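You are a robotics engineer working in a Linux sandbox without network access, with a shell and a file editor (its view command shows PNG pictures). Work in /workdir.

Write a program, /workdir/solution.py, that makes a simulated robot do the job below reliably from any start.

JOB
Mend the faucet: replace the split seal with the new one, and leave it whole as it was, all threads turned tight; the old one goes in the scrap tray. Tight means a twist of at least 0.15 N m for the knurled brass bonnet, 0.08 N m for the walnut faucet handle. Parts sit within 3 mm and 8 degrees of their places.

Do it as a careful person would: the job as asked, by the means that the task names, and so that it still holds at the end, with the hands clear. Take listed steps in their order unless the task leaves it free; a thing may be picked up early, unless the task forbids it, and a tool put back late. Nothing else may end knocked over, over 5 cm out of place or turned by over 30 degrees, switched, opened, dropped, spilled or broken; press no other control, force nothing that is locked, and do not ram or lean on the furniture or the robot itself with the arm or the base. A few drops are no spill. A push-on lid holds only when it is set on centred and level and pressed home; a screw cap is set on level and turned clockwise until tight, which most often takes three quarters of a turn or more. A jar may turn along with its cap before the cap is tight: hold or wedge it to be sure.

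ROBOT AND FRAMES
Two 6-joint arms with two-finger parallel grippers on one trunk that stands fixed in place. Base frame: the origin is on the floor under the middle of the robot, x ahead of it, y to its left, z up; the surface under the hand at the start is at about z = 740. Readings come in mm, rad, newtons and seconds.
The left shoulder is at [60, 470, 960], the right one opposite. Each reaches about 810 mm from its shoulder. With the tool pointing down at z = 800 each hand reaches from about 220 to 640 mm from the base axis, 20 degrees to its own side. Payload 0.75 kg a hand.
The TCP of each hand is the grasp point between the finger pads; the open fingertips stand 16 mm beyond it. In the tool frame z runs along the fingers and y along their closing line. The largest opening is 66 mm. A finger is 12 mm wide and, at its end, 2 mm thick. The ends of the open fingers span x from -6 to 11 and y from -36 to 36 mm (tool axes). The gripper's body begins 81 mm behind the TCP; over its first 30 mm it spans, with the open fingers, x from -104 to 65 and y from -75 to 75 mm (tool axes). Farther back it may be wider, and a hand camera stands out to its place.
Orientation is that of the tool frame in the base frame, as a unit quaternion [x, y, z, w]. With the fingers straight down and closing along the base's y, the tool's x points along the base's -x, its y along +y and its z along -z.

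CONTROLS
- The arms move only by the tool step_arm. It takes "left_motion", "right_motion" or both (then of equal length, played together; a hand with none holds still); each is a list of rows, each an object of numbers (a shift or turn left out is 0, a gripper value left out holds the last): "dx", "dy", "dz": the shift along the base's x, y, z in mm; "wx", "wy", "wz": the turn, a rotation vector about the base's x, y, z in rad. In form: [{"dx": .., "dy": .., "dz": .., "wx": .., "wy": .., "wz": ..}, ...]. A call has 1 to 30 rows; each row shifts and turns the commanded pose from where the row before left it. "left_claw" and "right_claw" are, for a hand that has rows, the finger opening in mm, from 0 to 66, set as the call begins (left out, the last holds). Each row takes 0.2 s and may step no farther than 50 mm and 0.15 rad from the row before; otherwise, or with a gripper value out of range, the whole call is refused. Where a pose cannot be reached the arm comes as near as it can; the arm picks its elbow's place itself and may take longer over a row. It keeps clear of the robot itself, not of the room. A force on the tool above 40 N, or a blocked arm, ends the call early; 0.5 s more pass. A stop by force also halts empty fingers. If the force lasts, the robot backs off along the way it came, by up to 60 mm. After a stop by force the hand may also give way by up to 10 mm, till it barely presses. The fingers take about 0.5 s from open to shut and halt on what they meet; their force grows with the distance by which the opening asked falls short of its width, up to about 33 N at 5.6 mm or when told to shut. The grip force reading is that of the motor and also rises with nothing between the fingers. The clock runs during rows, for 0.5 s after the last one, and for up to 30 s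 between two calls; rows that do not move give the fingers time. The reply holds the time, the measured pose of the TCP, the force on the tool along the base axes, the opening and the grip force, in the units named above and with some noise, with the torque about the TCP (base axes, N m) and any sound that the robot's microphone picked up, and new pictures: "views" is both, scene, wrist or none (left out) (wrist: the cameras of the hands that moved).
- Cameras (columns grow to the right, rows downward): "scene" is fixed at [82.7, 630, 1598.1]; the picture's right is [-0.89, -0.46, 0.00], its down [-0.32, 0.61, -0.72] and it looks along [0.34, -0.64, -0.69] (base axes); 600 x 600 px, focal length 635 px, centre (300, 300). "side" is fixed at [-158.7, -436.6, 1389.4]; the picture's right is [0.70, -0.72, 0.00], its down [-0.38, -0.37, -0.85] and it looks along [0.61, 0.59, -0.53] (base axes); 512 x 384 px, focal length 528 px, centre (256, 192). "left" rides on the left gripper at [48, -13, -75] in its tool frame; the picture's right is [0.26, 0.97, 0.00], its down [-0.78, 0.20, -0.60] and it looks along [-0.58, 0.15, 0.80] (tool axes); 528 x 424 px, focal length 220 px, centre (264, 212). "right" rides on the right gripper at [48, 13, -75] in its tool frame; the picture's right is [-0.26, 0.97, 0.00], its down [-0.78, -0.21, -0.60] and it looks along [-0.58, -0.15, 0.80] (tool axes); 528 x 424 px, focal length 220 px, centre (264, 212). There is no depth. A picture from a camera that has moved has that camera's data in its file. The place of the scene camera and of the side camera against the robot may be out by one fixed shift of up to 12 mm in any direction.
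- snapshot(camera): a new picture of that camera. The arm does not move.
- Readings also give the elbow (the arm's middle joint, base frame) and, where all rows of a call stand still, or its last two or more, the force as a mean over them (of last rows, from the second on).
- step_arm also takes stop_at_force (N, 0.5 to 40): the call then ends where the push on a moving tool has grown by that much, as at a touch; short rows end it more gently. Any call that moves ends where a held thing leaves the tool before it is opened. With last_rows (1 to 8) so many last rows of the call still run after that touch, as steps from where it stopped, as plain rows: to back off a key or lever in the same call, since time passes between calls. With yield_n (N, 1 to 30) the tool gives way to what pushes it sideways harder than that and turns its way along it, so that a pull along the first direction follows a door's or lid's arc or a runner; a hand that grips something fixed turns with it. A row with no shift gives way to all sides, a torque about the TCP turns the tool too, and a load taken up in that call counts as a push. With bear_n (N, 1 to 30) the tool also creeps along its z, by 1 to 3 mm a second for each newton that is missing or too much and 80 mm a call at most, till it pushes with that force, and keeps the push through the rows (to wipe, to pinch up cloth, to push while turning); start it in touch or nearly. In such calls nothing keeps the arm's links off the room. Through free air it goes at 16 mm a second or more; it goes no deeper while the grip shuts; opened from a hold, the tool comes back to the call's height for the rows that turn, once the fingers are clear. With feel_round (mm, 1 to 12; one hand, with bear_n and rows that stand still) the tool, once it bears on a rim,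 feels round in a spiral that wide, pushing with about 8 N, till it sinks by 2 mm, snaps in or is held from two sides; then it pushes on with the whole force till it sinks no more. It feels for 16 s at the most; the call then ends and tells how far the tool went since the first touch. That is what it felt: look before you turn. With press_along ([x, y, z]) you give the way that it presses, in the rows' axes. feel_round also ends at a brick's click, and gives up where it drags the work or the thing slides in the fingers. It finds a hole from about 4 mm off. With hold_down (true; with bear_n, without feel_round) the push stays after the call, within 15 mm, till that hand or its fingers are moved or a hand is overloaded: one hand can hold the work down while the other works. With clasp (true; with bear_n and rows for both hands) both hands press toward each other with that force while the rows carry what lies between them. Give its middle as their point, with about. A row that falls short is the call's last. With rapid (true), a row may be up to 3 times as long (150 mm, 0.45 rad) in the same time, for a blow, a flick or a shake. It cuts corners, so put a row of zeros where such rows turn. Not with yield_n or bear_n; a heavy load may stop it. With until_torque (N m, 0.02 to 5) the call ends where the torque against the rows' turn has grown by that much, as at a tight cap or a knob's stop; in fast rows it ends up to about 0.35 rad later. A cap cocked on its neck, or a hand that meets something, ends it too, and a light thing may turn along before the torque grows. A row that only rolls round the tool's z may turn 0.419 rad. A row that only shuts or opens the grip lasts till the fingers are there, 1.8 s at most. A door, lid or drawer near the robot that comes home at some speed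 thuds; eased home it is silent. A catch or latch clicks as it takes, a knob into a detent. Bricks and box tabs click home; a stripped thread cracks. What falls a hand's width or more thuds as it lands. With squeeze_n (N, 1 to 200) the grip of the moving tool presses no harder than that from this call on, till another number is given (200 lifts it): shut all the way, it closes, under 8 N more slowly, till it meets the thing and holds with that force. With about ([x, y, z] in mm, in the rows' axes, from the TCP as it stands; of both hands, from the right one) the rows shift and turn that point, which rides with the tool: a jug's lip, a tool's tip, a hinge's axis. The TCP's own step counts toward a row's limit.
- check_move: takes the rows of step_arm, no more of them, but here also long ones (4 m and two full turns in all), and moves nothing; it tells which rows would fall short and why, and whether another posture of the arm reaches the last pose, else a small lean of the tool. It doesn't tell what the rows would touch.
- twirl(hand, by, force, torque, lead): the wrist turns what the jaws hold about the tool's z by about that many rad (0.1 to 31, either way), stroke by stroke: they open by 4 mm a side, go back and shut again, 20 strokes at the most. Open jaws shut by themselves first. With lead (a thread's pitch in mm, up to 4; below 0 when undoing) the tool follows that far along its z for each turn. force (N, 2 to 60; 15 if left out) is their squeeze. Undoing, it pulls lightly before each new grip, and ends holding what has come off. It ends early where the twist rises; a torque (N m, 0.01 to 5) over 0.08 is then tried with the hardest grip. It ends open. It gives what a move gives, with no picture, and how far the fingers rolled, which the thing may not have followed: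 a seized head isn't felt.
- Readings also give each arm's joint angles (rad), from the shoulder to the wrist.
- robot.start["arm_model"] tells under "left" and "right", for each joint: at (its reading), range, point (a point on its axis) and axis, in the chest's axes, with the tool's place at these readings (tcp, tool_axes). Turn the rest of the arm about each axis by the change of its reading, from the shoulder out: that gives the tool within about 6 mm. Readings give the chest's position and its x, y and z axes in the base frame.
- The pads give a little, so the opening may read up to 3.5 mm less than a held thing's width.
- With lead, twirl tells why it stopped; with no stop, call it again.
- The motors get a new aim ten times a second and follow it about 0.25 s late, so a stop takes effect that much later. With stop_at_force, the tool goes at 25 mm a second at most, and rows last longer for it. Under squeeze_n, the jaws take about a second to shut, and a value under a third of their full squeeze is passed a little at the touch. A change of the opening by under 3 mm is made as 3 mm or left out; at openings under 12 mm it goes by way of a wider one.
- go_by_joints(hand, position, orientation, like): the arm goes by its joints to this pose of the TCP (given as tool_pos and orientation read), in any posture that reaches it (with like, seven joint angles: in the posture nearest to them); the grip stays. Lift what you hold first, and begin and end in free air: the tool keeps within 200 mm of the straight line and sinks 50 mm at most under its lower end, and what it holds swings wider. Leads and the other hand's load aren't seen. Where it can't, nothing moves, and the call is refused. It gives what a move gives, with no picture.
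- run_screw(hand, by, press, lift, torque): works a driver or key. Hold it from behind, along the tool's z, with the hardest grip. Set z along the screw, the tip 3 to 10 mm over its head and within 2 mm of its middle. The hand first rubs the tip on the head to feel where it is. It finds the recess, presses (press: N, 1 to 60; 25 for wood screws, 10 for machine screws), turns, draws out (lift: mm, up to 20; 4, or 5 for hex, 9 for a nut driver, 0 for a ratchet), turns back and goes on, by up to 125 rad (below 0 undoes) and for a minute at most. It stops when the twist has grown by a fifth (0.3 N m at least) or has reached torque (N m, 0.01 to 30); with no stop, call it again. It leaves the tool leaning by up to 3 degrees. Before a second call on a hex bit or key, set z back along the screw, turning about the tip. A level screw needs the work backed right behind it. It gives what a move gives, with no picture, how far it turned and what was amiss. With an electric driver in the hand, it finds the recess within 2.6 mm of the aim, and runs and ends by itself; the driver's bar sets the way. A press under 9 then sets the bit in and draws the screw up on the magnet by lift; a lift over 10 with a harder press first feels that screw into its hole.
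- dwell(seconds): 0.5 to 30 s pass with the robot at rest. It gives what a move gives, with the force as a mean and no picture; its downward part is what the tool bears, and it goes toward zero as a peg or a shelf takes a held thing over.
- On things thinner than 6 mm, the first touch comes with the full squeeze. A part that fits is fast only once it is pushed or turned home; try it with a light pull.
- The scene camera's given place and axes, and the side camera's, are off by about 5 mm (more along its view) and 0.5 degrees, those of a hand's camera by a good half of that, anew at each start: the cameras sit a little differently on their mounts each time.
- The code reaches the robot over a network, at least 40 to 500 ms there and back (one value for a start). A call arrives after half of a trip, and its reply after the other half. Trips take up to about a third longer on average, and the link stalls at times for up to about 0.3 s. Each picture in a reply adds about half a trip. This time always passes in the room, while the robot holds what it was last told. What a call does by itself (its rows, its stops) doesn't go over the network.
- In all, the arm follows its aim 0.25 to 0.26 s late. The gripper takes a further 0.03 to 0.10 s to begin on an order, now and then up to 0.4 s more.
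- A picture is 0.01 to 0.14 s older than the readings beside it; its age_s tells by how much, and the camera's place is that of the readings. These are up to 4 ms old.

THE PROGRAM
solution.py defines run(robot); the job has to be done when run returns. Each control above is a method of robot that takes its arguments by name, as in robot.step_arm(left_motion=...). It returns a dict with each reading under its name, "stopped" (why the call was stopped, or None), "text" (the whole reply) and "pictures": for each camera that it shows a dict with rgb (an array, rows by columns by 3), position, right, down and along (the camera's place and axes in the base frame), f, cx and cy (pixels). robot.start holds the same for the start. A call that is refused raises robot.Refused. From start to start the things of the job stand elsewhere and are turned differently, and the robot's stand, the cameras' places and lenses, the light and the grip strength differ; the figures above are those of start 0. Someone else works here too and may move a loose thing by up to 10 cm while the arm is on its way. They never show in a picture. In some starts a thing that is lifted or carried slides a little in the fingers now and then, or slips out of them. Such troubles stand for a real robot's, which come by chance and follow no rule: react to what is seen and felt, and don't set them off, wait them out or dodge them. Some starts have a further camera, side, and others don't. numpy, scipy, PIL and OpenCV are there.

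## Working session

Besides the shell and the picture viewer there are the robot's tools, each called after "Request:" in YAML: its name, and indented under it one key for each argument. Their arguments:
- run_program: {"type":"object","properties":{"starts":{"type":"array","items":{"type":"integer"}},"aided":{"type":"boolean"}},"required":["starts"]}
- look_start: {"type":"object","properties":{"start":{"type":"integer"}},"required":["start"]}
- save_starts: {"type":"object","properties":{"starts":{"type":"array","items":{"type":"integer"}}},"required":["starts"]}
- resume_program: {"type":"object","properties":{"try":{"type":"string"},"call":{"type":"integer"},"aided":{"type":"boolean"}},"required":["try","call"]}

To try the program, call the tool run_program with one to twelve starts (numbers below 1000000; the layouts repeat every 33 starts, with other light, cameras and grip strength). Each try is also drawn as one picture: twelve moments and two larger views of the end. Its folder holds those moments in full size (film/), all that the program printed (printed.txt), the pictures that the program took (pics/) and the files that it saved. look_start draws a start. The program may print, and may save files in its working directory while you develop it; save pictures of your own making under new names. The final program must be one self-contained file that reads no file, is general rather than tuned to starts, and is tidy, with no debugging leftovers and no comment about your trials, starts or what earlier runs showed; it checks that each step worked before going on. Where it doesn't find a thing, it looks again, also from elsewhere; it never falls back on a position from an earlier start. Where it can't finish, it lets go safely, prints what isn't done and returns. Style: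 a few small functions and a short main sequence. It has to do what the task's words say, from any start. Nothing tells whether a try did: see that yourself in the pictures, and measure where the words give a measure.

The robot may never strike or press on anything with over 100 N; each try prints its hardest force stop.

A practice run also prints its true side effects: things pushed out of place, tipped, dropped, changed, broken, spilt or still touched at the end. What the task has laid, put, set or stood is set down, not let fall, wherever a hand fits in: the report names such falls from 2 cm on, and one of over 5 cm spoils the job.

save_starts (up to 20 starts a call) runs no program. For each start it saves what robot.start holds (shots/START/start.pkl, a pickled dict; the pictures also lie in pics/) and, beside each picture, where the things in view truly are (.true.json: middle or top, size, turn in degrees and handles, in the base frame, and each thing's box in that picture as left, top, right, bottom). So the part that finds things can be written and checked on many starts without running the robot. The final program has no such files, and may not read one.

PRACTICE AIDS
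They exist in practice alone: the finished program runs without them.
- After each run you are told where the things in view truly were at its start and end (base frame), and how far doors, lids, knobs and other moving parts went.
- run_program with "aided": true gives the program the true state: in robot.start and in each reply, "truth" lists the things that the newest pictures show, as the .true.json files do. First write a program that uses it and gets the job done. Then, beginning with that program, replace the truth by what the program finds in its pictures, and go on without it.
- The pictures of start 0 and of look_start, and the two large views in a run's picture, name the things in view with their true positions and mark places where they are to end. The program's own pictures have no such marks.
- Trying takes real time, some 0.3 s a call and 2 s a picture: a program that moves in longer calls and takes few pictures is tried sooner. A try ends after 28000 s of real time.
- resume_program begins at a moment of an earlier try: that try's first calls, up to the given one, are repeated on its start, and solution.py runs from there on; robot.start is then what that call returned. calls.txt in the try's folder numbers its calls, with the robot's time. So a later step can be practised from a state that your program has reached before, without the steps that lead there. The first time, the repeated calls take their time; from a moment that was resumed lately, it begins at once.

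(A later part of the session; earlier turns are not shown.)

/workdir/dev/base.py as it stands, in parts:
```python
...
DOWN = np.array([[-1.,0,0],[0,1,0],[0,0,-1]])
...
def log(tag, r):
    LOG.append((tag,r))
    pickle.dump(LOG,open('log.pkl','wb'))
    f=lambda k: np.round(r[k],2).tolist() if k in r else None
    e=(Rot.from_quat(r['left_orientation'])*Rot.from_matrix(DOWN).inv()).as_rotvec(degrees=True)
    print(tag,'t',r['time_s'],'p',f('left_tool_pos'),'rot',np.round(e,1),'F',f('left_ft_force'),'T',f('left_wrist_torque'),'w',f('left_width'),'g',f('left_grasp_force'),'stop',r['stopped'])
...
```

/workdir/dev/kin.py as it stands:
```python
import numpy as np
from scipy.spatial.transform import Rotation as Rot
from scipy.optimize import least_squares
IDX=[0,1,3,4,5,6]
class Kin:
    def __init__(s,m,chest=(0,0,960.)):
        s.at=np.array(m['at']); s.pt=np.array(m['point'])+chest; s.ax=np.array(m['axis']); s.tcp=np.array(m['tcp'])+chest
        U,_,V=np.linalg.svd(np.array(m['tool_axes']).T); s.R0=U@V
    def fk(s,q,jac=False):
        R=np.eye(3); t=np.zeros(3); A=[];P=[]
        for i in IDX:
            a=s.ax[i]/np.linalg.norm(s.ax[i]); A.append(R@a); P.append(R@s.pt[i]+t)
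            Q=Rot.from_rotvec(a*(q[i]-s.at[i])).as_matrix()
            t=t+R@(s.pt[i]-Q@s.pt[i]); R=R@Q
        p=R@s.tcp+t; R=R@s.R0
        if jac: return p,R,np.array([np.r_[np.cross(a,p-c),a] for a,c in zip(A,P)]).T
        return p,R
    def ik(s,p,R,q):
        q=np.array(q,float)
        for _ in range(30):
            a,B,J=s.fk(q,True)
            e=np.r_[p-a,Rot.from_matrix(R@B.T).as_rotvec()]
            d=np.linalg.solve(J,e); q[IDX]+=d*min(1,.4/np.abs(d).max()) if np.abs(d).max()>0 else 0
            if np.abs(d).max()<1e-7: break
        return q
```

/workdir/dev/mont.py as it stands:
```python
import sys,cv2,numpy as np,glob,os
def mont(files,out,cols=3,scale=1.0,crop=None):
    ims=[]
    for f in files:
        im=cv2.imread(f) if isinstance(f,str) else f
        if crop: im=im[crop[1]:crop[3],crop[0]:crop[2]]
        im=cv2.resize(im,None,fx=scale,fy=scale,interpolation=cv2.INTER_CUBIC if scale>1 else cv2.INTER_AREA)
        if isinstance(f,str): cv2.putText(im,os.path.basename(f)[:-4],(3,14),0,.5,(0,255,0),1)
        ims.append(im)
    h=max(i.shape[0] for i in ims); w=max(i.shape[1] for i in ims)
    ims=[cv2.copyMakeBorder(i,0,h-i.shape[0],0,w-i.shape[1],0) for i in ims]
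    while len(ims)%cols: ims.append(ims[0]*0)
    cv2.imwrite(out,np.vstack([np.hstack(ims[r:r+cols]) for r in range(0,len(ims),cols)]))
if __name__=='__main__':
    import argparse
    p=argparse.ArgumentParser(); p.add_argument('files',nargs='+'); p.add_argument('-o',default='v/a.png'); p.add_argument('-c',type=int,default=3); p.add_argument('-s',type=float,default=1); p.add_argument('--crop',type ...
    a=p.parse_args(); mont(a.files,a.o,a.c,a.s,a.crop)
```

Request:
resume_program:
  try: "007_start0"
  call: 157
  aided: true

```text
start 0: the program ran to its end; ended at 282 s after 24 calls; force stops 0; side effects: none; picture: runs/008_start0/film.png
truly, at the start (base frame, mm): new seal middle [318.0, -73.0, 744.0], turned 6.0 degrees; knurled brass bonnet middle [470.0, 110.0, 845.0], turned -90.0 degrees; walnut faucet handle middle [470.0, 110.0, 908.0], turned -90.0 degrees; scrap top [451.0, -19.0, 744.0], turned 6.0 degrees; peg board middle [311.0, 241.0, 751.0], turned -100.0 degrees; scrap tray middle [451.0, -19.0, 753.0], turned 6.0 degrees
truly, at the end (base frame, mm): new seal middle [318.0, -73.0, 744.0], turned 6.0 degrees; white friction ring middle [469.0, 110.0, 853.0], turned -90.0 degrees; knurled brass bonnet middle [404.0, 205.0, 755.0], turned -78.0 degrees; walnut faucet handle middle [419.0, 307.0, 782.0], turned 24.0 degrees; split seal middle [470.0, 110.0, 845.0], turned -90.0 degrees; scrap top [451.0, -19.0, 744.0], turned 6.0 degrees; scrap tray middle [451.0, -19.0, 753.0], turned 6.0 degrees; leaflet middle [679.0, 167.0, 873.0], turned -95.0 degrees; peg board middle [311.0, 241.0, 751.0], turned -100.0 degrees
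: 'peg board', 'centre': [311.0, 241.0, 751.0], 'size': [250.0, 70.0, 22.0], 'yaw': -100.0, 'tilt': 0, 'foot_top_z': [740.0, 762.0]}, {'name': 'leaflet', 'centre': [679.0, 167.0, 873.0], 'size': [420.0, 193.0, 265.0], 'yaw': -95.0, 'tilt': 0, 'foot_top_z': [740.0, 1005.0]}]
go cmd [430. 113. 930.] t 269.5 p [426.6, 117.3, 915.0] rot [1.1 1.5 0.2] F [1.4, -1.6, -7.1] T [-0.28, -0.19, 0.03] w 65.9 g 0.1 stop None
go cmd [473. 170. 930.] t 272.8 p [468.9, 172.3, 919.1] rot [ -1.4   2.7 -90.1] F [4.0, -3.0, -4.6] T [-0.13, -0.12, 0.01] w 65.9 g 0.1 stop None
go cmd [473. 165. 815.] t 274.5 p [471.8, 169.4, 818.9] rot [ -1.    0.9 -89.8] F [0.2, -1.0, 5.3] T [0.18, 0.23, 0.0] w 65.9 g 0.0 stop None
go cmd [473. 160. 930.] t 276.2 p [470.2, 164.8, 915.0] rot [ -1.5   3.2 -90.1] F [2.9, -1.3, -6.5] T [-0.23, -0.24, -0.05] w 65.9 g 0.1 stop None
go cmd [473. 113. 920.] t 279.4 p [471.3, 118.9, 919.2] rot [-0.1  0.3  0. ] F [-10.6, 10.2, -0.8] T [0.0, 0.13, -0.01] w 65.9 g 0.0 stop None
go cmd [473. 113. 885.] t 280.7 p [472.5, 117.8, 888.7] rot [-0.5  0.   0. ] F [1.4, -1.3, 4.8] T [0.14, 0.3, 0.02] w 65.9 g 0.0 stop None
go cmd [473. 113. 860.] t 281.8 p [472.2, 118.4, 863.9] rot [-0.3  0.   0.1] F [2.6, -0.5, 4.7] T [0.14, 0.29, -0.02] w 65.9 g 0.0 stop None
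[{'name': 'new seal', 'centre': [318.0, -73.0, 744.0], 'size': [20.0, 20.0, 9.0], 'yaw': 6.0, 'tilt': 0, 'foot_top_z': [740.0, 749.0]}, {'name': 'white friction ring', 'centre': [469.0, 110.0, 853.0], 'size': [20.0, 20.0, 8.0], 'yaw': -90.0, 'tilt': 0, 'foot_top_z': [849.0, 857.0]}, {'name': 'knurled brass bonnet', 'centre': [404.0, 205.0, 755.0], 'size': [32.0, 32.0, 31.0], 'yaw': -78.0, 'tilt': 0, 'foot_top_z': [740.0, 771.0]}, {'name': 'walnut faucet handle', 'centre': [419.0, 307.0, 782.0], 'size': [31.0, 31.0, 84.0], 'yaw': 24.0, 'tilt': 0, 'foot_top_z': [740.0, 824.0]}, {'name': 'split seal', 'centre': [470.0, 110.0, 845.0], 'size': [20.0, 20.0, 9.0], 'yaw': -90.0, 'tilt': 0, 'foot_top_z': [840.0, 849.0]}, {'name': 'scrap', 'top': [451.0, -19.0, 744.0], 'size': [114.0, 84.0], 'yaw': 6.0}, {'name': 'scrap tray', 'centre': [451.0, -19.0, 753.0], 'size': [120.0, 90.0, 26.0], 'yaw': 6.0, 'tilt': 0, 'foot_top_z': [740.0, 766.0]}, {'name': 'leaflet', 'centre': [679.0, 167.0, 873.0], 'size': [420.0, 193.0, 265.0], 'yaw': -95.0, 'tilt': 0, 'foot_top_z': [740.0, 1005.0]}, {'name': 'peg board', 'centre': [311.0, 241.0, 751.0], 'size': [250.0, 70.0, 22.0], 'yaw': -100.0, 'tilt': 0, 'foot_top_z': [740.0, 762.0]}]
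```

```bash
cd /workdir; head -26 runs/008_start0/printed.txt | cut -c1-170; tail -1 runs/008_start0/calls.txt; python3 dev/mont.py $(ls runs/008_start0/pics/*_left.png | tail -13 | sed -n '1p;6p;7p;10p;12p;13p') -c 3 -s 2.2 --crop 130 40 400 424
```

```text
start t 243.0 p [470.8, 117.7, 896.8] rot [  -3.6    3.8 -179.6] F [-4.5, 3.3, -5.0] T [-0.17, -0.3, 0.06] w 45.2 g 0.1 stop None
roll 180 t 245.5 p [470.5, 116.0, 894.1] rot [ 0.6  1.4 -0.3] F [19.2, -16.2, -0.2] T [0.14, 0.33, -0.02] w 45.2 g 0.1 stop None
go cmd [473. 112. 852.] t 246.7 p [471.6, 115.0, 855.2] rot [-0.5  0.1 -0.1] F [0.1, 0.3, 4.8] T [0.12, 0.28, -0.01] w 45.2 g 0.2 stop None
claw 0 t 248.1 p [471.2, 114.4, 855.4] rot [-0.5  0.  -0.3] F [-5.6, 3.8, 1.6] T [-0.1, -0.28, 0.03] w 30.6 g 33.2 stop None
go cmd [473. 112. 870.] t 249.1 p [470.4, 115.1, 858.5] rot [ 0.1  0.7 -0.3] F [-10.5, 7.9, -14.4] T [-0.05, -0.35, 0.02] w 30.2 g 32.7 stop None
       knurled brass bonnet [469.0, 111.0, 853.0] [32.0, 32.0, 31.0] yaw -76.0 tilt 1 [837.0, 868.0]
go cmd [473. 112. 875.] t 250.2 p [469.4, 115.3, 860.2] rot [ 0.2  1.  -0.2] F [-9.3, 6.8, -15.9] T [-0.12, -0.34, 0.01] w 30.2 g 31.8 stop None
       knurled brass bonnet [469.0, 111.0, 853.0] [32.0, 32.0, 31.0] yaw -77.0 tilt 1 [837.0, 868.0]
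go cmd [473. 112. 880.] t 251.3 p [468.7, 115.1, 862.4] rot [ 0.5  1.3 -0.2] F [3.6, -3.4, -13.5] T [0.11, 0.31, 0.03] w 30.2 g 32.1 stop None
       knurled brass bonnet [469.0, 111.0, 853.0] [32.0, 32.0, 31.0] yaw -78.0 tilt 1 [837.0, 868.0]
go cmd [473. 112. 890.] t 252.4 p [467.3, 115.2, 865.6] rot [ 0.8  1.7 -0.3] F [-5.6, 3.8, -19.2] T [-0.3, -0.28, 0.02] w 30.4 g 32.5 stop None
       knurled brass bonnet [469.0, 111.0, 853.0] [32.0, 32.0, 31.0] yaw -78.0 tilt 1 [837.0, 868.0]
go cmd [473. 112. 900.] t 253.5 p [467.1, 115.4, 880.5] rot [ 1.   1.8 -0.5] F [2.3, -2.6, -8.6] T [-0.23, -0.21, 0.01] w 30.2 g 31.9 stop None
       knurled brass bonnet [470.0, 111.0, 866.0] [32.0, 32.0, 31.0] yaw -78.0 tilt 1 [850.0, 881.0]
go cmd [473. 112. 930.] t 254.6 p [468.8, 114.8, 910.5] rot [ 1.   1.8 -0.5] F [2.7, -2.2, -8.3] T [-0.28, -0.16, 0.0] w 30.2 g 32.1 stop None
       knurled brass bonnet [471.0, 110.0, 896.0] [32.0, 32.0, 31.0] yaw -78.0 tilt 1 [880.0, 911.0]
go cmd [400. 210. 930.] t 256.5 p [397.4, 211.2, 922.8] rot [ 0.3  1.3 -0.2] F [11.7, -9.3, -2.0] T [0.14, 0.24, 0.05] w 30.2 g 32.5 stop None
       knurled brass bonnet [401.0, 206.0, 909.0] [32.0, 32.0, 31.0] yaw -78.0 tilt 1 [893.0, 925.0]
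go cmd [400. 210. 770.] t 258.6 p [398.3, 211.4, 774.2] rot [-0.6 -0.2 -0.2] F [-0.2, -1.0, 4.3] T [0.23, 0.22, -0.04] w 30.2 g 31.8 stop None
       knurled brass bonnet [403.0, 206.0, 759.0] [32.0, 32.0, 31.0] yaw -78.0 tilt 2 [743.0, 776.0]
go cmd [400. 210. 748.] t 259.7 p [401.3, 210.3, 761.5] rot [-1.  -0.9 -0.2] F [-2.0, 1.4, 20.9] T [0.45, 0.19, 0.0] w 30.4 g 32.8 stop None
       knurled brass bonnet [404.0, 205.0, 755.0] [32.0, 32.0, 31.0] yaw -78.0 tilt 0 [740.0, 771.0]
claw 50 t 260.8 p [399.9, 208.2, 757.9] rot [-1.3 -0.7 -0.5] F [3.6, -4.3, 16.0] T [0.6, 0.4, 0.11] w 50.4 g 0.4 stop None
       knurled brass bonnet [404.0, 205.0, 755.0] [32.0, 32.0, 31.0] yaw -78.0 tilt 0 [740.0, 771.0]
go cmd [400. 210. 930.] t 263.2 p [396.2, 213.6, 920.6] rot [ 0.6  1.4 -0.1] F [1.0, -1.9, -8.0] T [-0.28, -0.17, 0.04] w 65.9 g 0.1 stop None
go cmd [420. 113. 930.] t 264.9 p [417.5, 117.1, 930.1] rot [-0.1  0.3 -0.1] F [-11.7, 11.7, -1.9] T [-0.24, -0.14, -0.01] w 65.9 g 0.2 stop None
181 281.8 s step_arm
```

View /workdir/v/a.png

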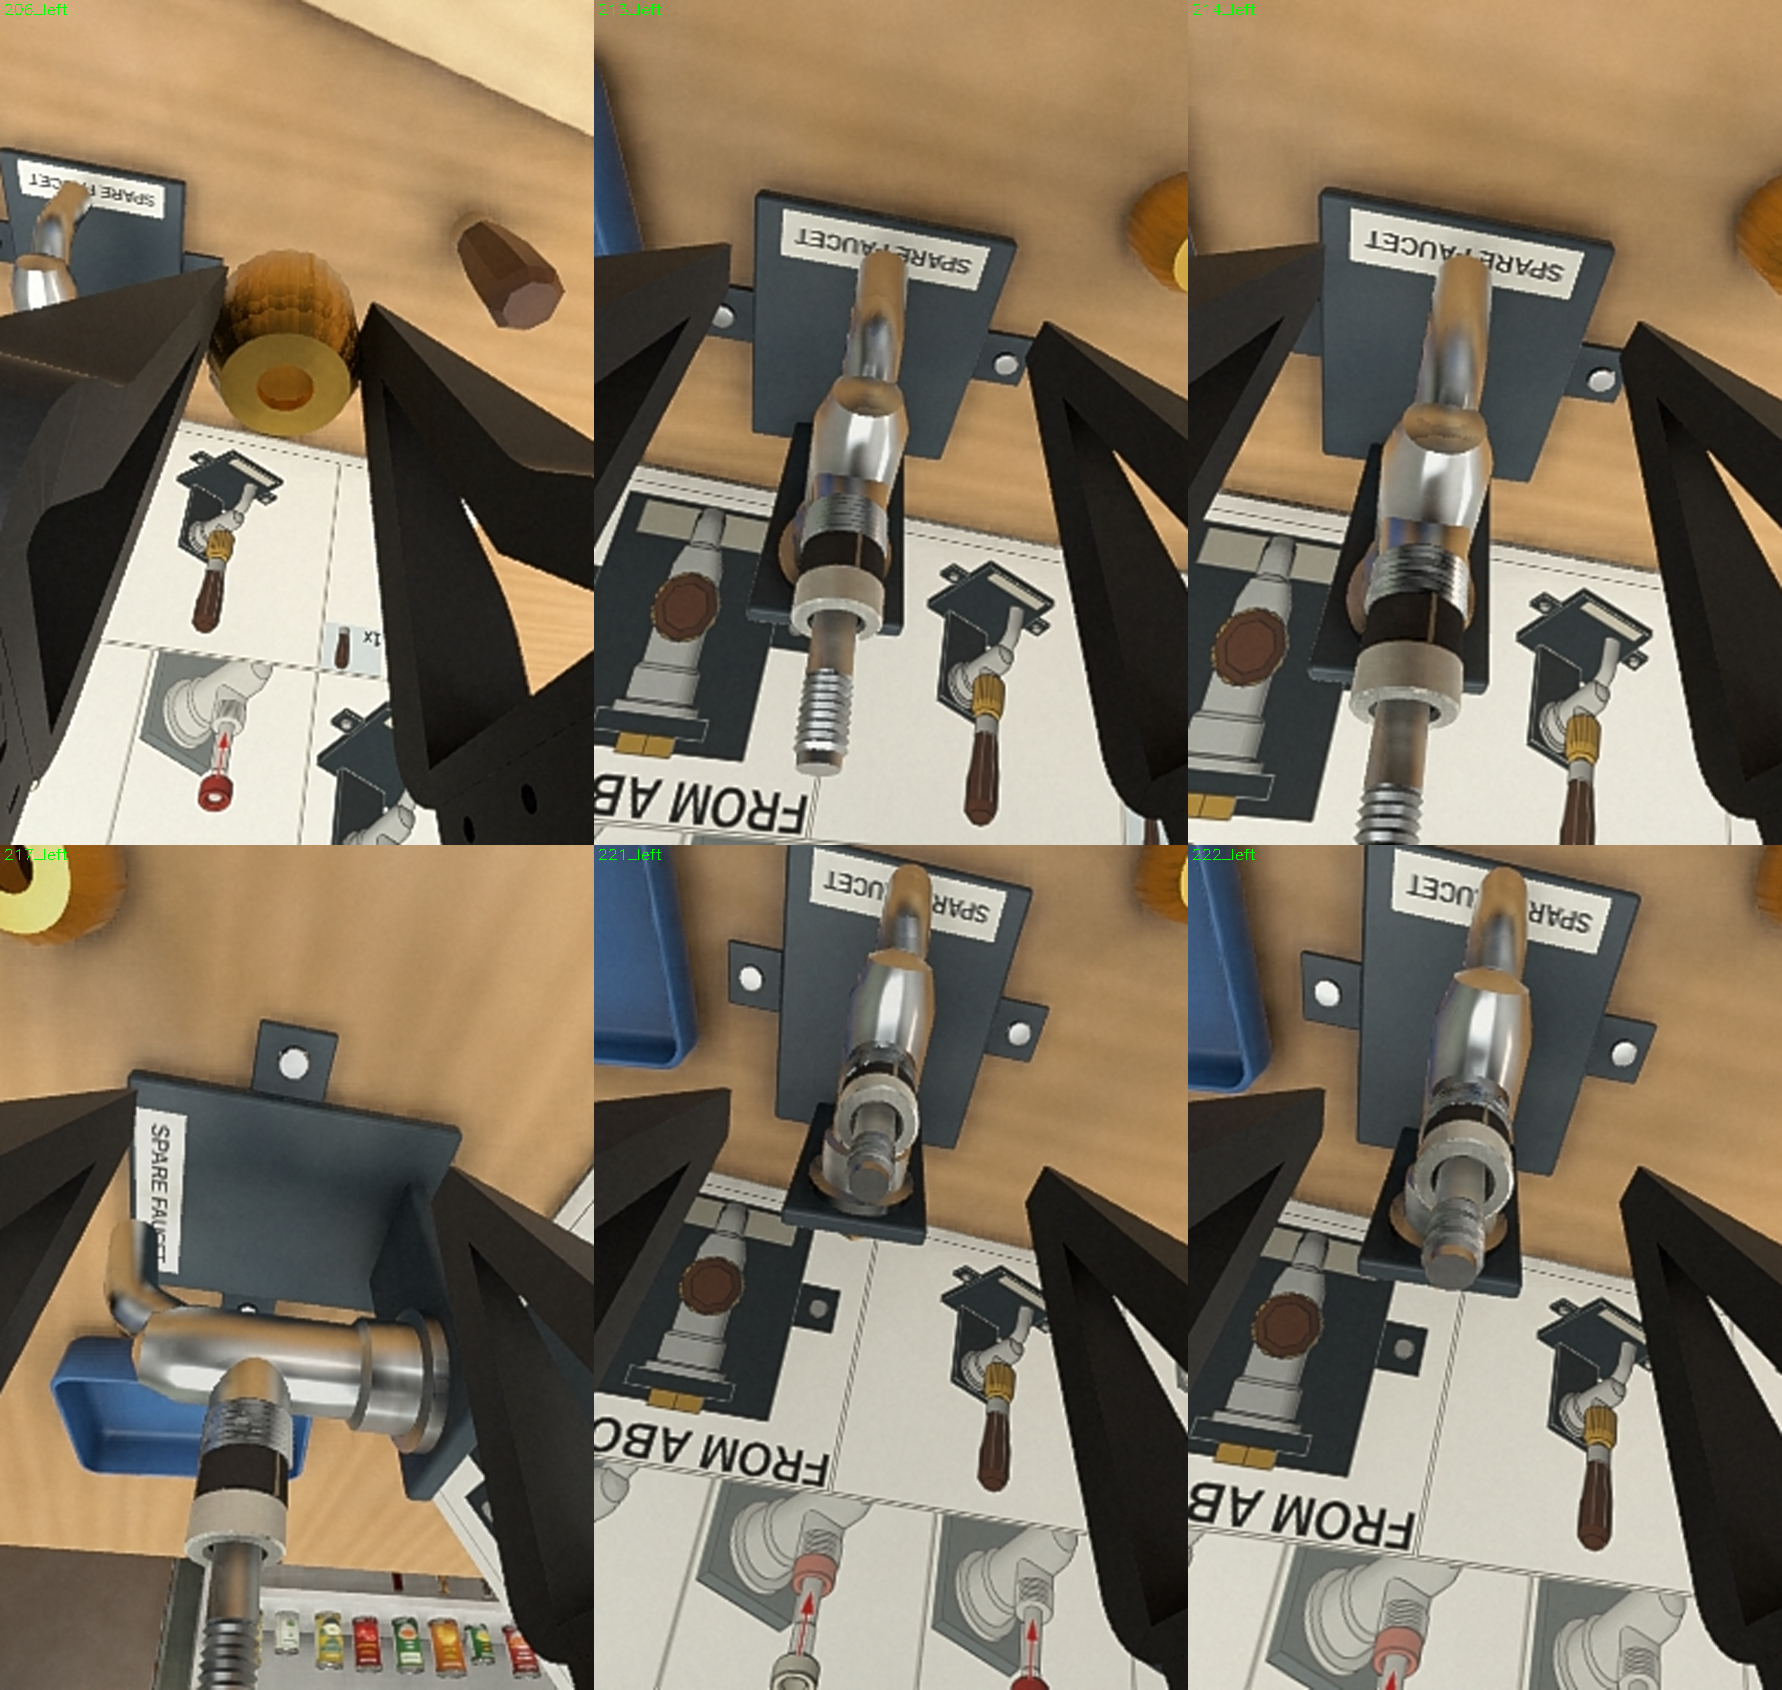

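```bash
cd /workdir
python3 dev/mont.py runs/008_start0/pics/{213,214,217}_left.png -c 3 -s 4 --crop 170 130 330 424;  python3 dev/mont.py runs/008_start0/pics/{212,215,216,220}_left.png -c 2 -s 1.6 -o v/b.png
```

```text
[ WARN:0@0.017] global loadsave.cpp:275 findDecoder imread_('runs/008_start0/pics/212_left.png'): can't open/read file: check file path/integrity
Traceback (most recent call last):
  File "/workdir/dev/mont.py", line 17, in <module>
    a=p.parse_args(); mont(a.files,a.o,a.c,a.s,a.crop)
                      ~~~~^^^^^^^^^^^^^^^^^^^^^^^^^^^^
  File "/workdir/dev/mont.py", line 7, in mont
    im=cv2.resize(im,None,fx=scale,fy=scale,interpolation=cv2.INTER_CUBIC if scale>1 else cv2.INTER_AREA)
cv2.error: OpenCV(4.12.0) /io/opencv/modules/imgproc/src/resize.cpp:4208: error: (-215:Assertion failed) !ssize.empty() in function 'resize'
```

View /workdir/v/b.png

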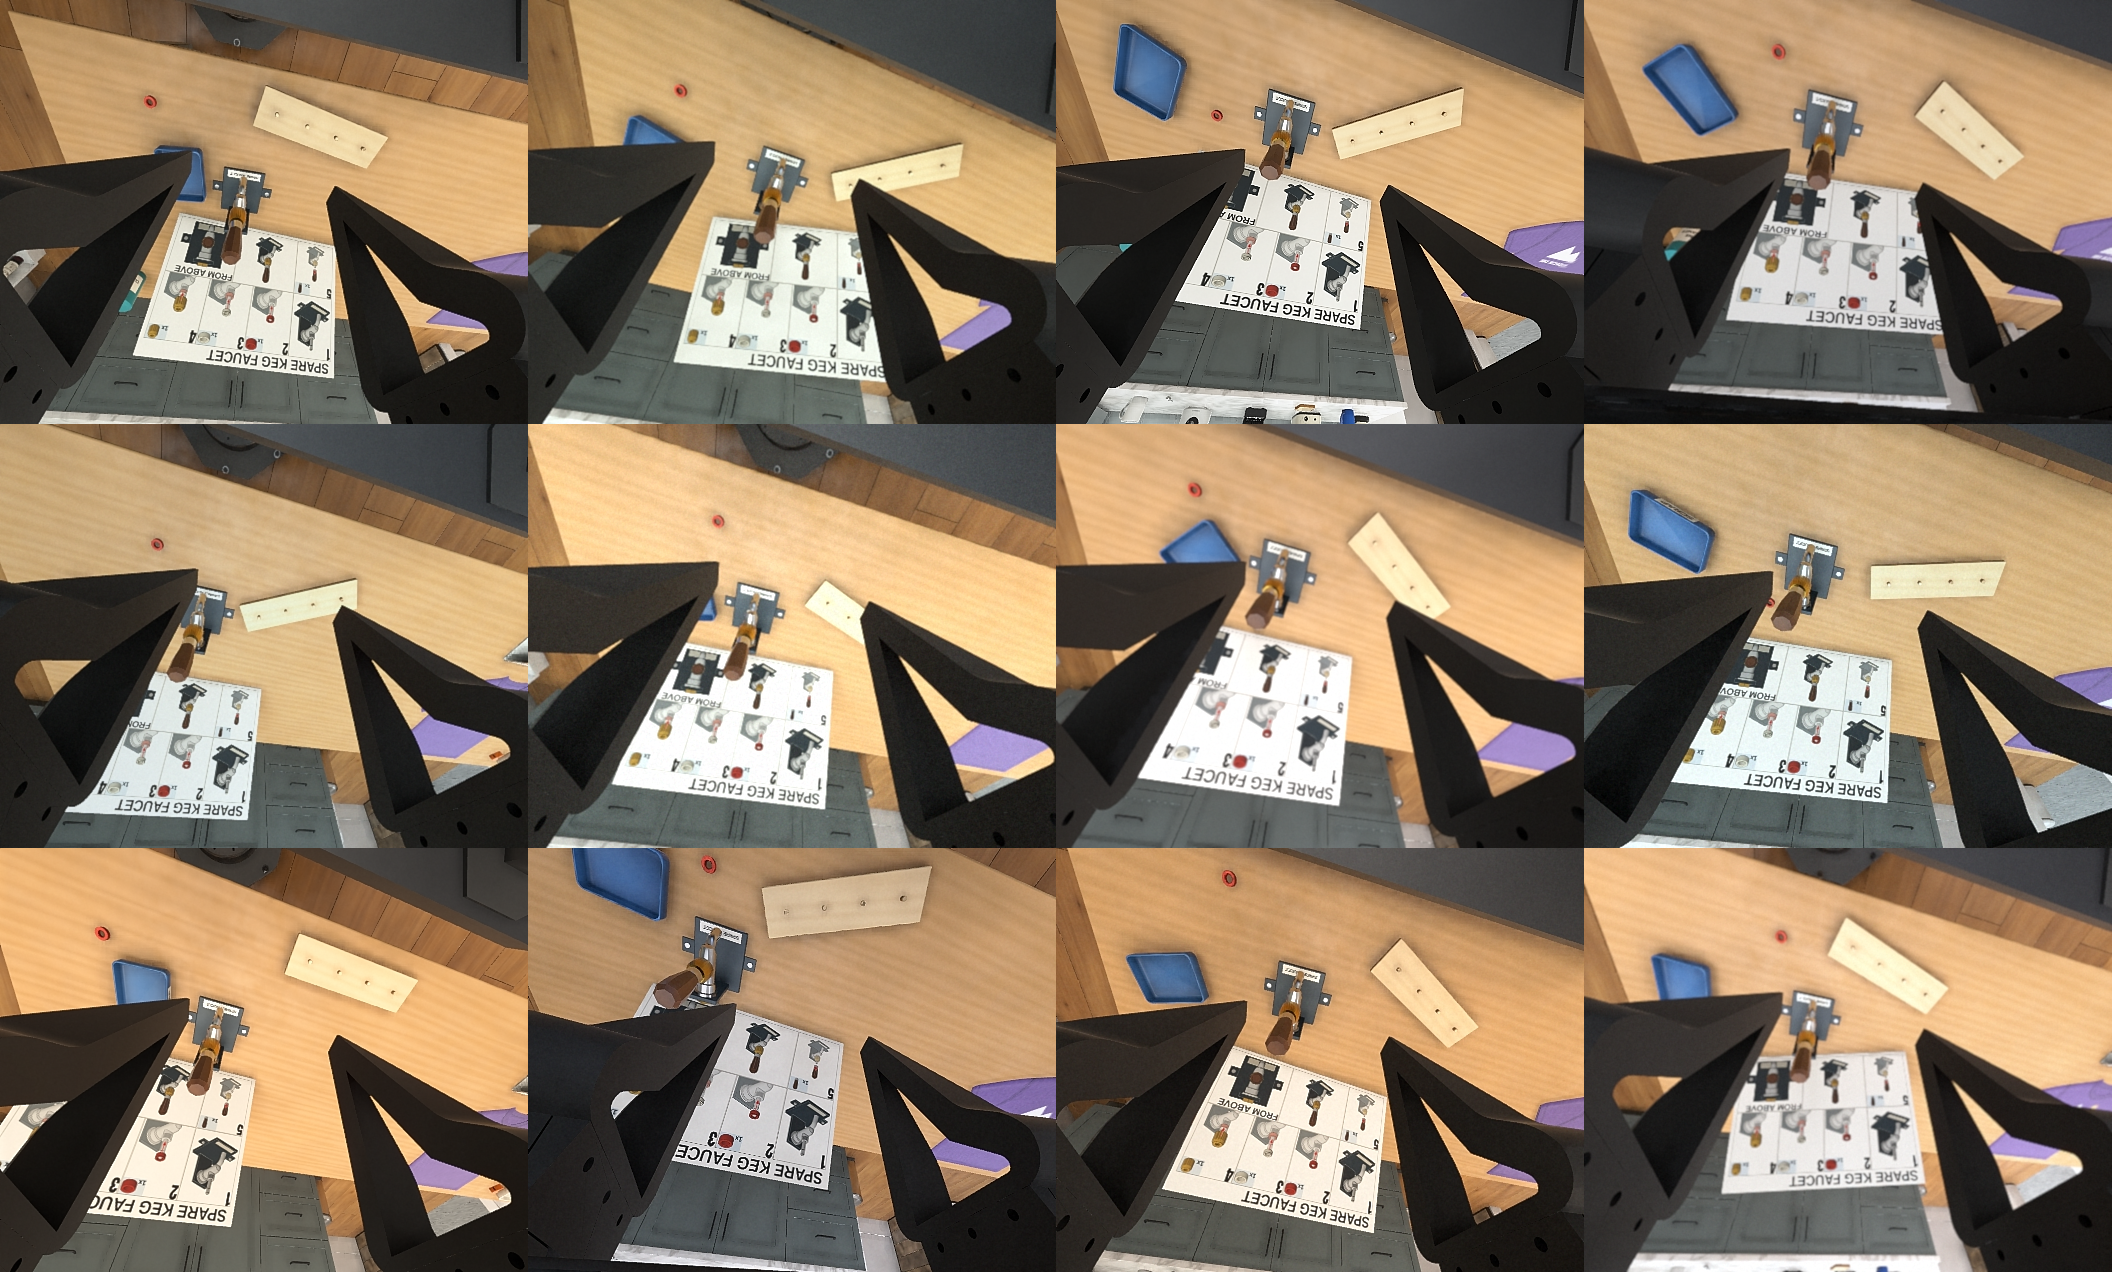

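```bash
cd /workdir; cat > dev/calib.py <<'EOF'
import pickle,sys,numpy as np,cv2
sys.path.insert(0,'dev')
from scipy.spatial.transform import Rotation as Rot
from scipy.optimize import least_squares
from scipy.sparse import lil_matrix
from mont import mont
np.set_printoptions(precision=2,suppress=True,linewidth=200)
def cam(p):
    R=np.array([p['right'],p['down'],p['along']]).T; U,_,V=np.linalg.svd(R); return U@V,np.array(p['position'],float)
def proj(R,t,f,P):
    d=(P-t)@R; return np.array([263.5,211.5])+f*d[...,:2]/d[...,2:]
names='x0 x1 hy h lx0 lx1 ly tx ty th by bh br ux0 ux1 uy uh bias fs'.split()
D0=dict(x0=-55,x1=55,hy=45,h=6,lx0=-51,lx1=-35,ly=36,tx=12,ty=67,th=3,by=57,bh=5,br=4.5,ux0=45,ux1=53,uy=23,uh=98,bias=0,fs=1)
def model(D,t):
    # list of (a,b,dir toward bright side,n,kind)
    S=[]
    def seg(a,b,n,k,kind): 
        u=((np.arange(k)+.5)/k*.9+.05)[:,None]; S.append((np.array(a)*(1-u)+np.array(b)*u,np.tile(np.subtract(b,a),(k,1)),np.tile(n,(k,1)),np.full(k,kind)))
    x0,x1,hy,h=D['x0'],D['x1'],D['hy'],D['h']
    z=0 if t[0]<-55 else h; seg([x0,-hy,z],[x0,hy,z],[-1,0,0],30,0)
    z=0 if t[0]>55 else h
    for s in(-1,1):
        seg([x1,s*24,z],[x1,s*hy,z],[1,0,0],7,0)
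    for s in(-1,1):
        z=0 if t[1]*s>45 else h
        seg([x0,s*hy,z],[-16,s*hy,z],[0,s,0],13,0); seg([16,s*hy,z],[x1,s*hy,z],[0,s,0],13,0)
        z=0 if t[1]*s>67 else D['th']; seg([-D['tx'],s*D['ty'],z],[D['tx'],s*D['ty'],z],[0,s,0],8,1)
        for r in(-1,1):
            z=0 if t[0]*r>12 else D['th']; seg([r*D['tx'],s*49,z],[r*D['tx'],s*D['ty'],z],[r,0,0],6,1)
        seg([D['lx0'],s*D['ly'],h],[D['lx1'],s*D['ly'],h],[0,-s,0],6,2)
        a=np.arange(10)*np.pi/5; n=np.stack([np.cos(a),np.sin(a),0*a],1)
        S.append((n*D['br']+[0,s*D['by'],D['bh']],n[:,[1,0,2]]*[-1,1,0],-n,np.full(10,3)))
    seg([D['lx0'],-D['ly'],h],[D['lx0'],D['ly'],h],[1,0,0],24,2); seg([D['lx1'],-D['ly'],h],[D['lx1'],D['ly'],h],[-1,0,0],24,2)
    return [np.concatenate(x).astype(float) for x in zip(*S)]
OCC=[((45,0,78),(-28,0,78),17),((-25,0,75),(-48,0,30),9),((0,0,80),(0,0,122),18),((0,0,120),(0,0,215),17),((49,-12,0),(49,-12,90),14),((49,12,0),(49,12,90),14)]
def visible(P,t):
    ok=np.ones(len(P),bool)
    for a,b,r in OCC:
        for u in np.linspace(0,1,10):
            c=np.array(a)*(1-u)+np.array(b)*u; d=P-t; L=np.linalg.norm(d,axis=1); d/=L[:,None]; s=d@(c-t)
            ok&=~((np.linalg.norm(t+d*s[:,None]-c,axis=1)<r)&(s>0)&(s<L))
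    return ok
def normals(R,t,f,P,T,N):
    uv=proj(R,t,f,P); tg=proj(R,t,f,P+T/np.linalg.norm(T,axis=1)[:,None]*.1)-uv; tg/=np.linalg.norm(tg,axis=1)[:,None]
    n=tg[:,::-1]*[1,-1]; n*=np.sign(((proj(R,t,f,P+N*.1)-uv)*n).sum(1))[:,None]; return uv,n,tg
def edges(g,uv,n,tg,reach):
    s=np.arange(-reach-1.5,reach+1.51,.25)
    pr=0
    for k in(-.8,0,.8):
        q=(uv[:,None]+n[:,None]*s[:,None]+tg[:,None]*k).astype('f4'); pr=pr+cv2.remap(g,q[...,0],q[...,1],cv2.INTER_CUBIC,borderValue=np.nan)/3
    d=pr[:,6:]-pr[:,:-6]; s=s[3:-3]; ok=np.isfinite(d).all(1); d=np.nan_to_num(d)
    i=np.clip((d*np.exp(-.5*(s/reach/1.3)**2)).argmax(1),1,len(s)-2); r=np.arange(len(i))
    w=np.clip(d-.5*d[r,i][:,None],0,None)*(np.abs(s-s[i][:,None])<1.6)
    return (w*s).sum(1)/(w.sum(1)+1e-6),np.where(ok,d[r,i],0)
def move(R,t,x,c): 
    Q=Rot.from_rotvec(x[3:]/100).as_matrix(); return Q@R,Q@(t-c)+c+x[:3]
def fit(p,R,t,D,reaches=(8,5,3,2,2)):
    g=p['rgb'][...,0].astype('f4'); f=p['f']*D['fs']
    for reach in reaches:
        P,T,N,K=model(D,t); uv,n,tg=normals(R,t,f,P,T,N); o,st=edges(g,uv,n,tg,reach)
        ok=visible(P,t)&(st>35); m=uv+n*o[:,None]
        fun=lambda x: np.r_[((proj(*move(R,t,x,np.zeros(3)),f,P[ok])-m[ok])*n[ok]).sum(1)+D['bias'],x*.03*reach]
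        x=least_squares(fun,np.zeros(6),loss='cauchy',f_scale=.12*reach).x; res=fun(x)[:-6]; R,t=move(R,t,x,np.zeros(3))
    return R,t,ok,m,n,res
def load(runs):
    out=[]
    for r in runs:
        for tag,x in pickle.load(open(f'runs/{r}/log.pkl','rb')):
            if 'left' in x['pictures']: out.append((tag,x))
    return out
def draw(p,R,t,D,ok,m,s=3):
    P=model(D,t)[0]; uv=proj(R,t,p['f']*D['fs'],P); im=cv2.resize(p['rgb'][...,::-1],None,fx=s,fy=s,interpolation=cv2.INTER_CUBIC)
    for a,b,k in zip(uv,m,ok):
        cv2.circle(im,tuple(((a+.5)*s).astype(int)),1,(0,255,0) if k else (0,0,255),-1)
    c=(uv.mean(0)*s).astype(int); c=np.clip(c,[250,250],[528*s-250,424*s-250])
    return im[c[1]-250:c[1]+250,c[0]-250:c[0]+250]
if __name__=='__main__':
    L=load(['003_start0','005_start0','007_start0','008_start0']); D=dict(D0); V=[]
    for tag,x in L:
        p=x['pictures']['left']; R,t=cam(p); t=t-[470,110,740]
        if t[2]>330 or np.hypot(*t[:2])>130: continue
        best=None
        for dy in(-11,-7):
            R1,t1=move(R,t,np.array([2,dy,0,0,0,-6.]),np.zeros(3))
            F=fit(p,R1,t1,D); sc=(np.abs(F[5])<.5).sum()
            if best is None or sc>best[0]: best=(sc,F)
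        if best[0]>75: V.append([tag,x,*best[1]])
    print(len(V))
    free=[n for n in names if n not in('hy','ux0','ux1','uy','uh','x1')]
    for it in range(3):
        def fun(z):
            E=dict(D); E.update(zip(free,z[:len(free)])); E['x1']=-E['x0']; out=[]
            for k,(tag,x,R,t,ok,m,n,res) in enumerate(V):
                P=model(E,t)[0]; out.append(((proj(*move(R,t,z[len(free)+6*k:][:6],np.zeros(3)),220.4*E['fs'],P[ok])-m[ok])*n[ok]).sum(1)+E['bias'])
            return np.concatenate(out)
        z0=np.r_[[D[n] for n in free],np.zeros(6*len(V))]
        for inner in range(4):
            r=fun(z0); J=np.zeros((len(r),len(z0))); rows=np.repeat(np.arange(len(V)),[v[4].sum() for v in V])
            for i in range(len(free)):
                z=z0.copy(); z[i]+=1e-4; J[:,i]=(fun(z)-r)/1e-4
            for i in range(6):
                z=z0.copy(); z[len(free)+i::6]+=1e-4; J[np.arange(len(r)),len(free)+6*rows+i]=(fun(z)-r)/1e-4
            w=1/(1+(r/.3)**2); z0-=np.linalg.solve(J.T@(J*w[:,None])+1e-6*np.eye(len(z0)),J.T@(w*r))
        D.update(zip(free,z0[:len(free)])); D['x1']=-D['x0']; print({k:round(float(v),3) for k,v in D.items()},np.median(np.abs(fun(z0))))
        for k,v in enumerate(V):
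            v[2:]=fit(v[1]['pictures']['left'],*move(v[2],v[3],z0[len(free)+6*k:][:6],np.zeros(3)),D,(2,2))
    pickle.dump((D,V),open('dev/calib.pkl','wb'))
    mont([draw(v[1]['pictures']['left'],v[2],v[3],D,v[4],v[5]) for v in V[::len(V)//6][:6]],'v/a.png',3)
EOF
time python3 dev/calib.py
```

```text
38
{'x0': -55.1, 'x1': 55.1, 'hy': 45.0, 'h': 5.684, 'lx0': -52.541, 'lx1': -35.851, 'ly': 35.605, 'tx': 12.02, 'ty': 67.27, 'th': 2.295, 'by': 57.261, 'bh': 5.395, 'br': 4.448, 'ux0': 45.0, 'ux1': 53.0, 'uy': 23.0, 'uh': 98.0, 'bias': 0.048, 'fs': 1.002} 0.09018084813025887
{'x0': -55.594, 'x1': 55.594, 'hy': 45.0, 'h': 5.756, 'lx0': -53.241, 'lx1': -36.59, 'ly': 35.598, 'tx': 11.916, 'ty': 67.152, 'th': 2.796, 'by': 57.163, 'bh': 5.896, 'br': 4.474, 'ux0': 45.0, 'ux1': 53.0, 'uy': 23.0, 'uh': 98.0, 'bias': 0.063, 'fs': 0.999} 0.09944386230575766
{'x0': -56.065, 'x1': 56.065, 'hy': 45.0, 'h': 5.907, 'lx0': -53.804, 'lx1': -37.123, 'ly': 35.579, 'tx': 11.953, 'ty': 67.219, 'th': 2.715, 'by': 57.206, 'bh': 5.862, 'br': 4.484, 'ux0': 45.0, 'ux1': 53.0, 'uy': 23.0, 'uh': 98.0, 'bias': 0.057, 'fs': 1.004} 0.10336217847230389
real	0m13.576s
user	0m14.468s
sys	0m0.376s
```

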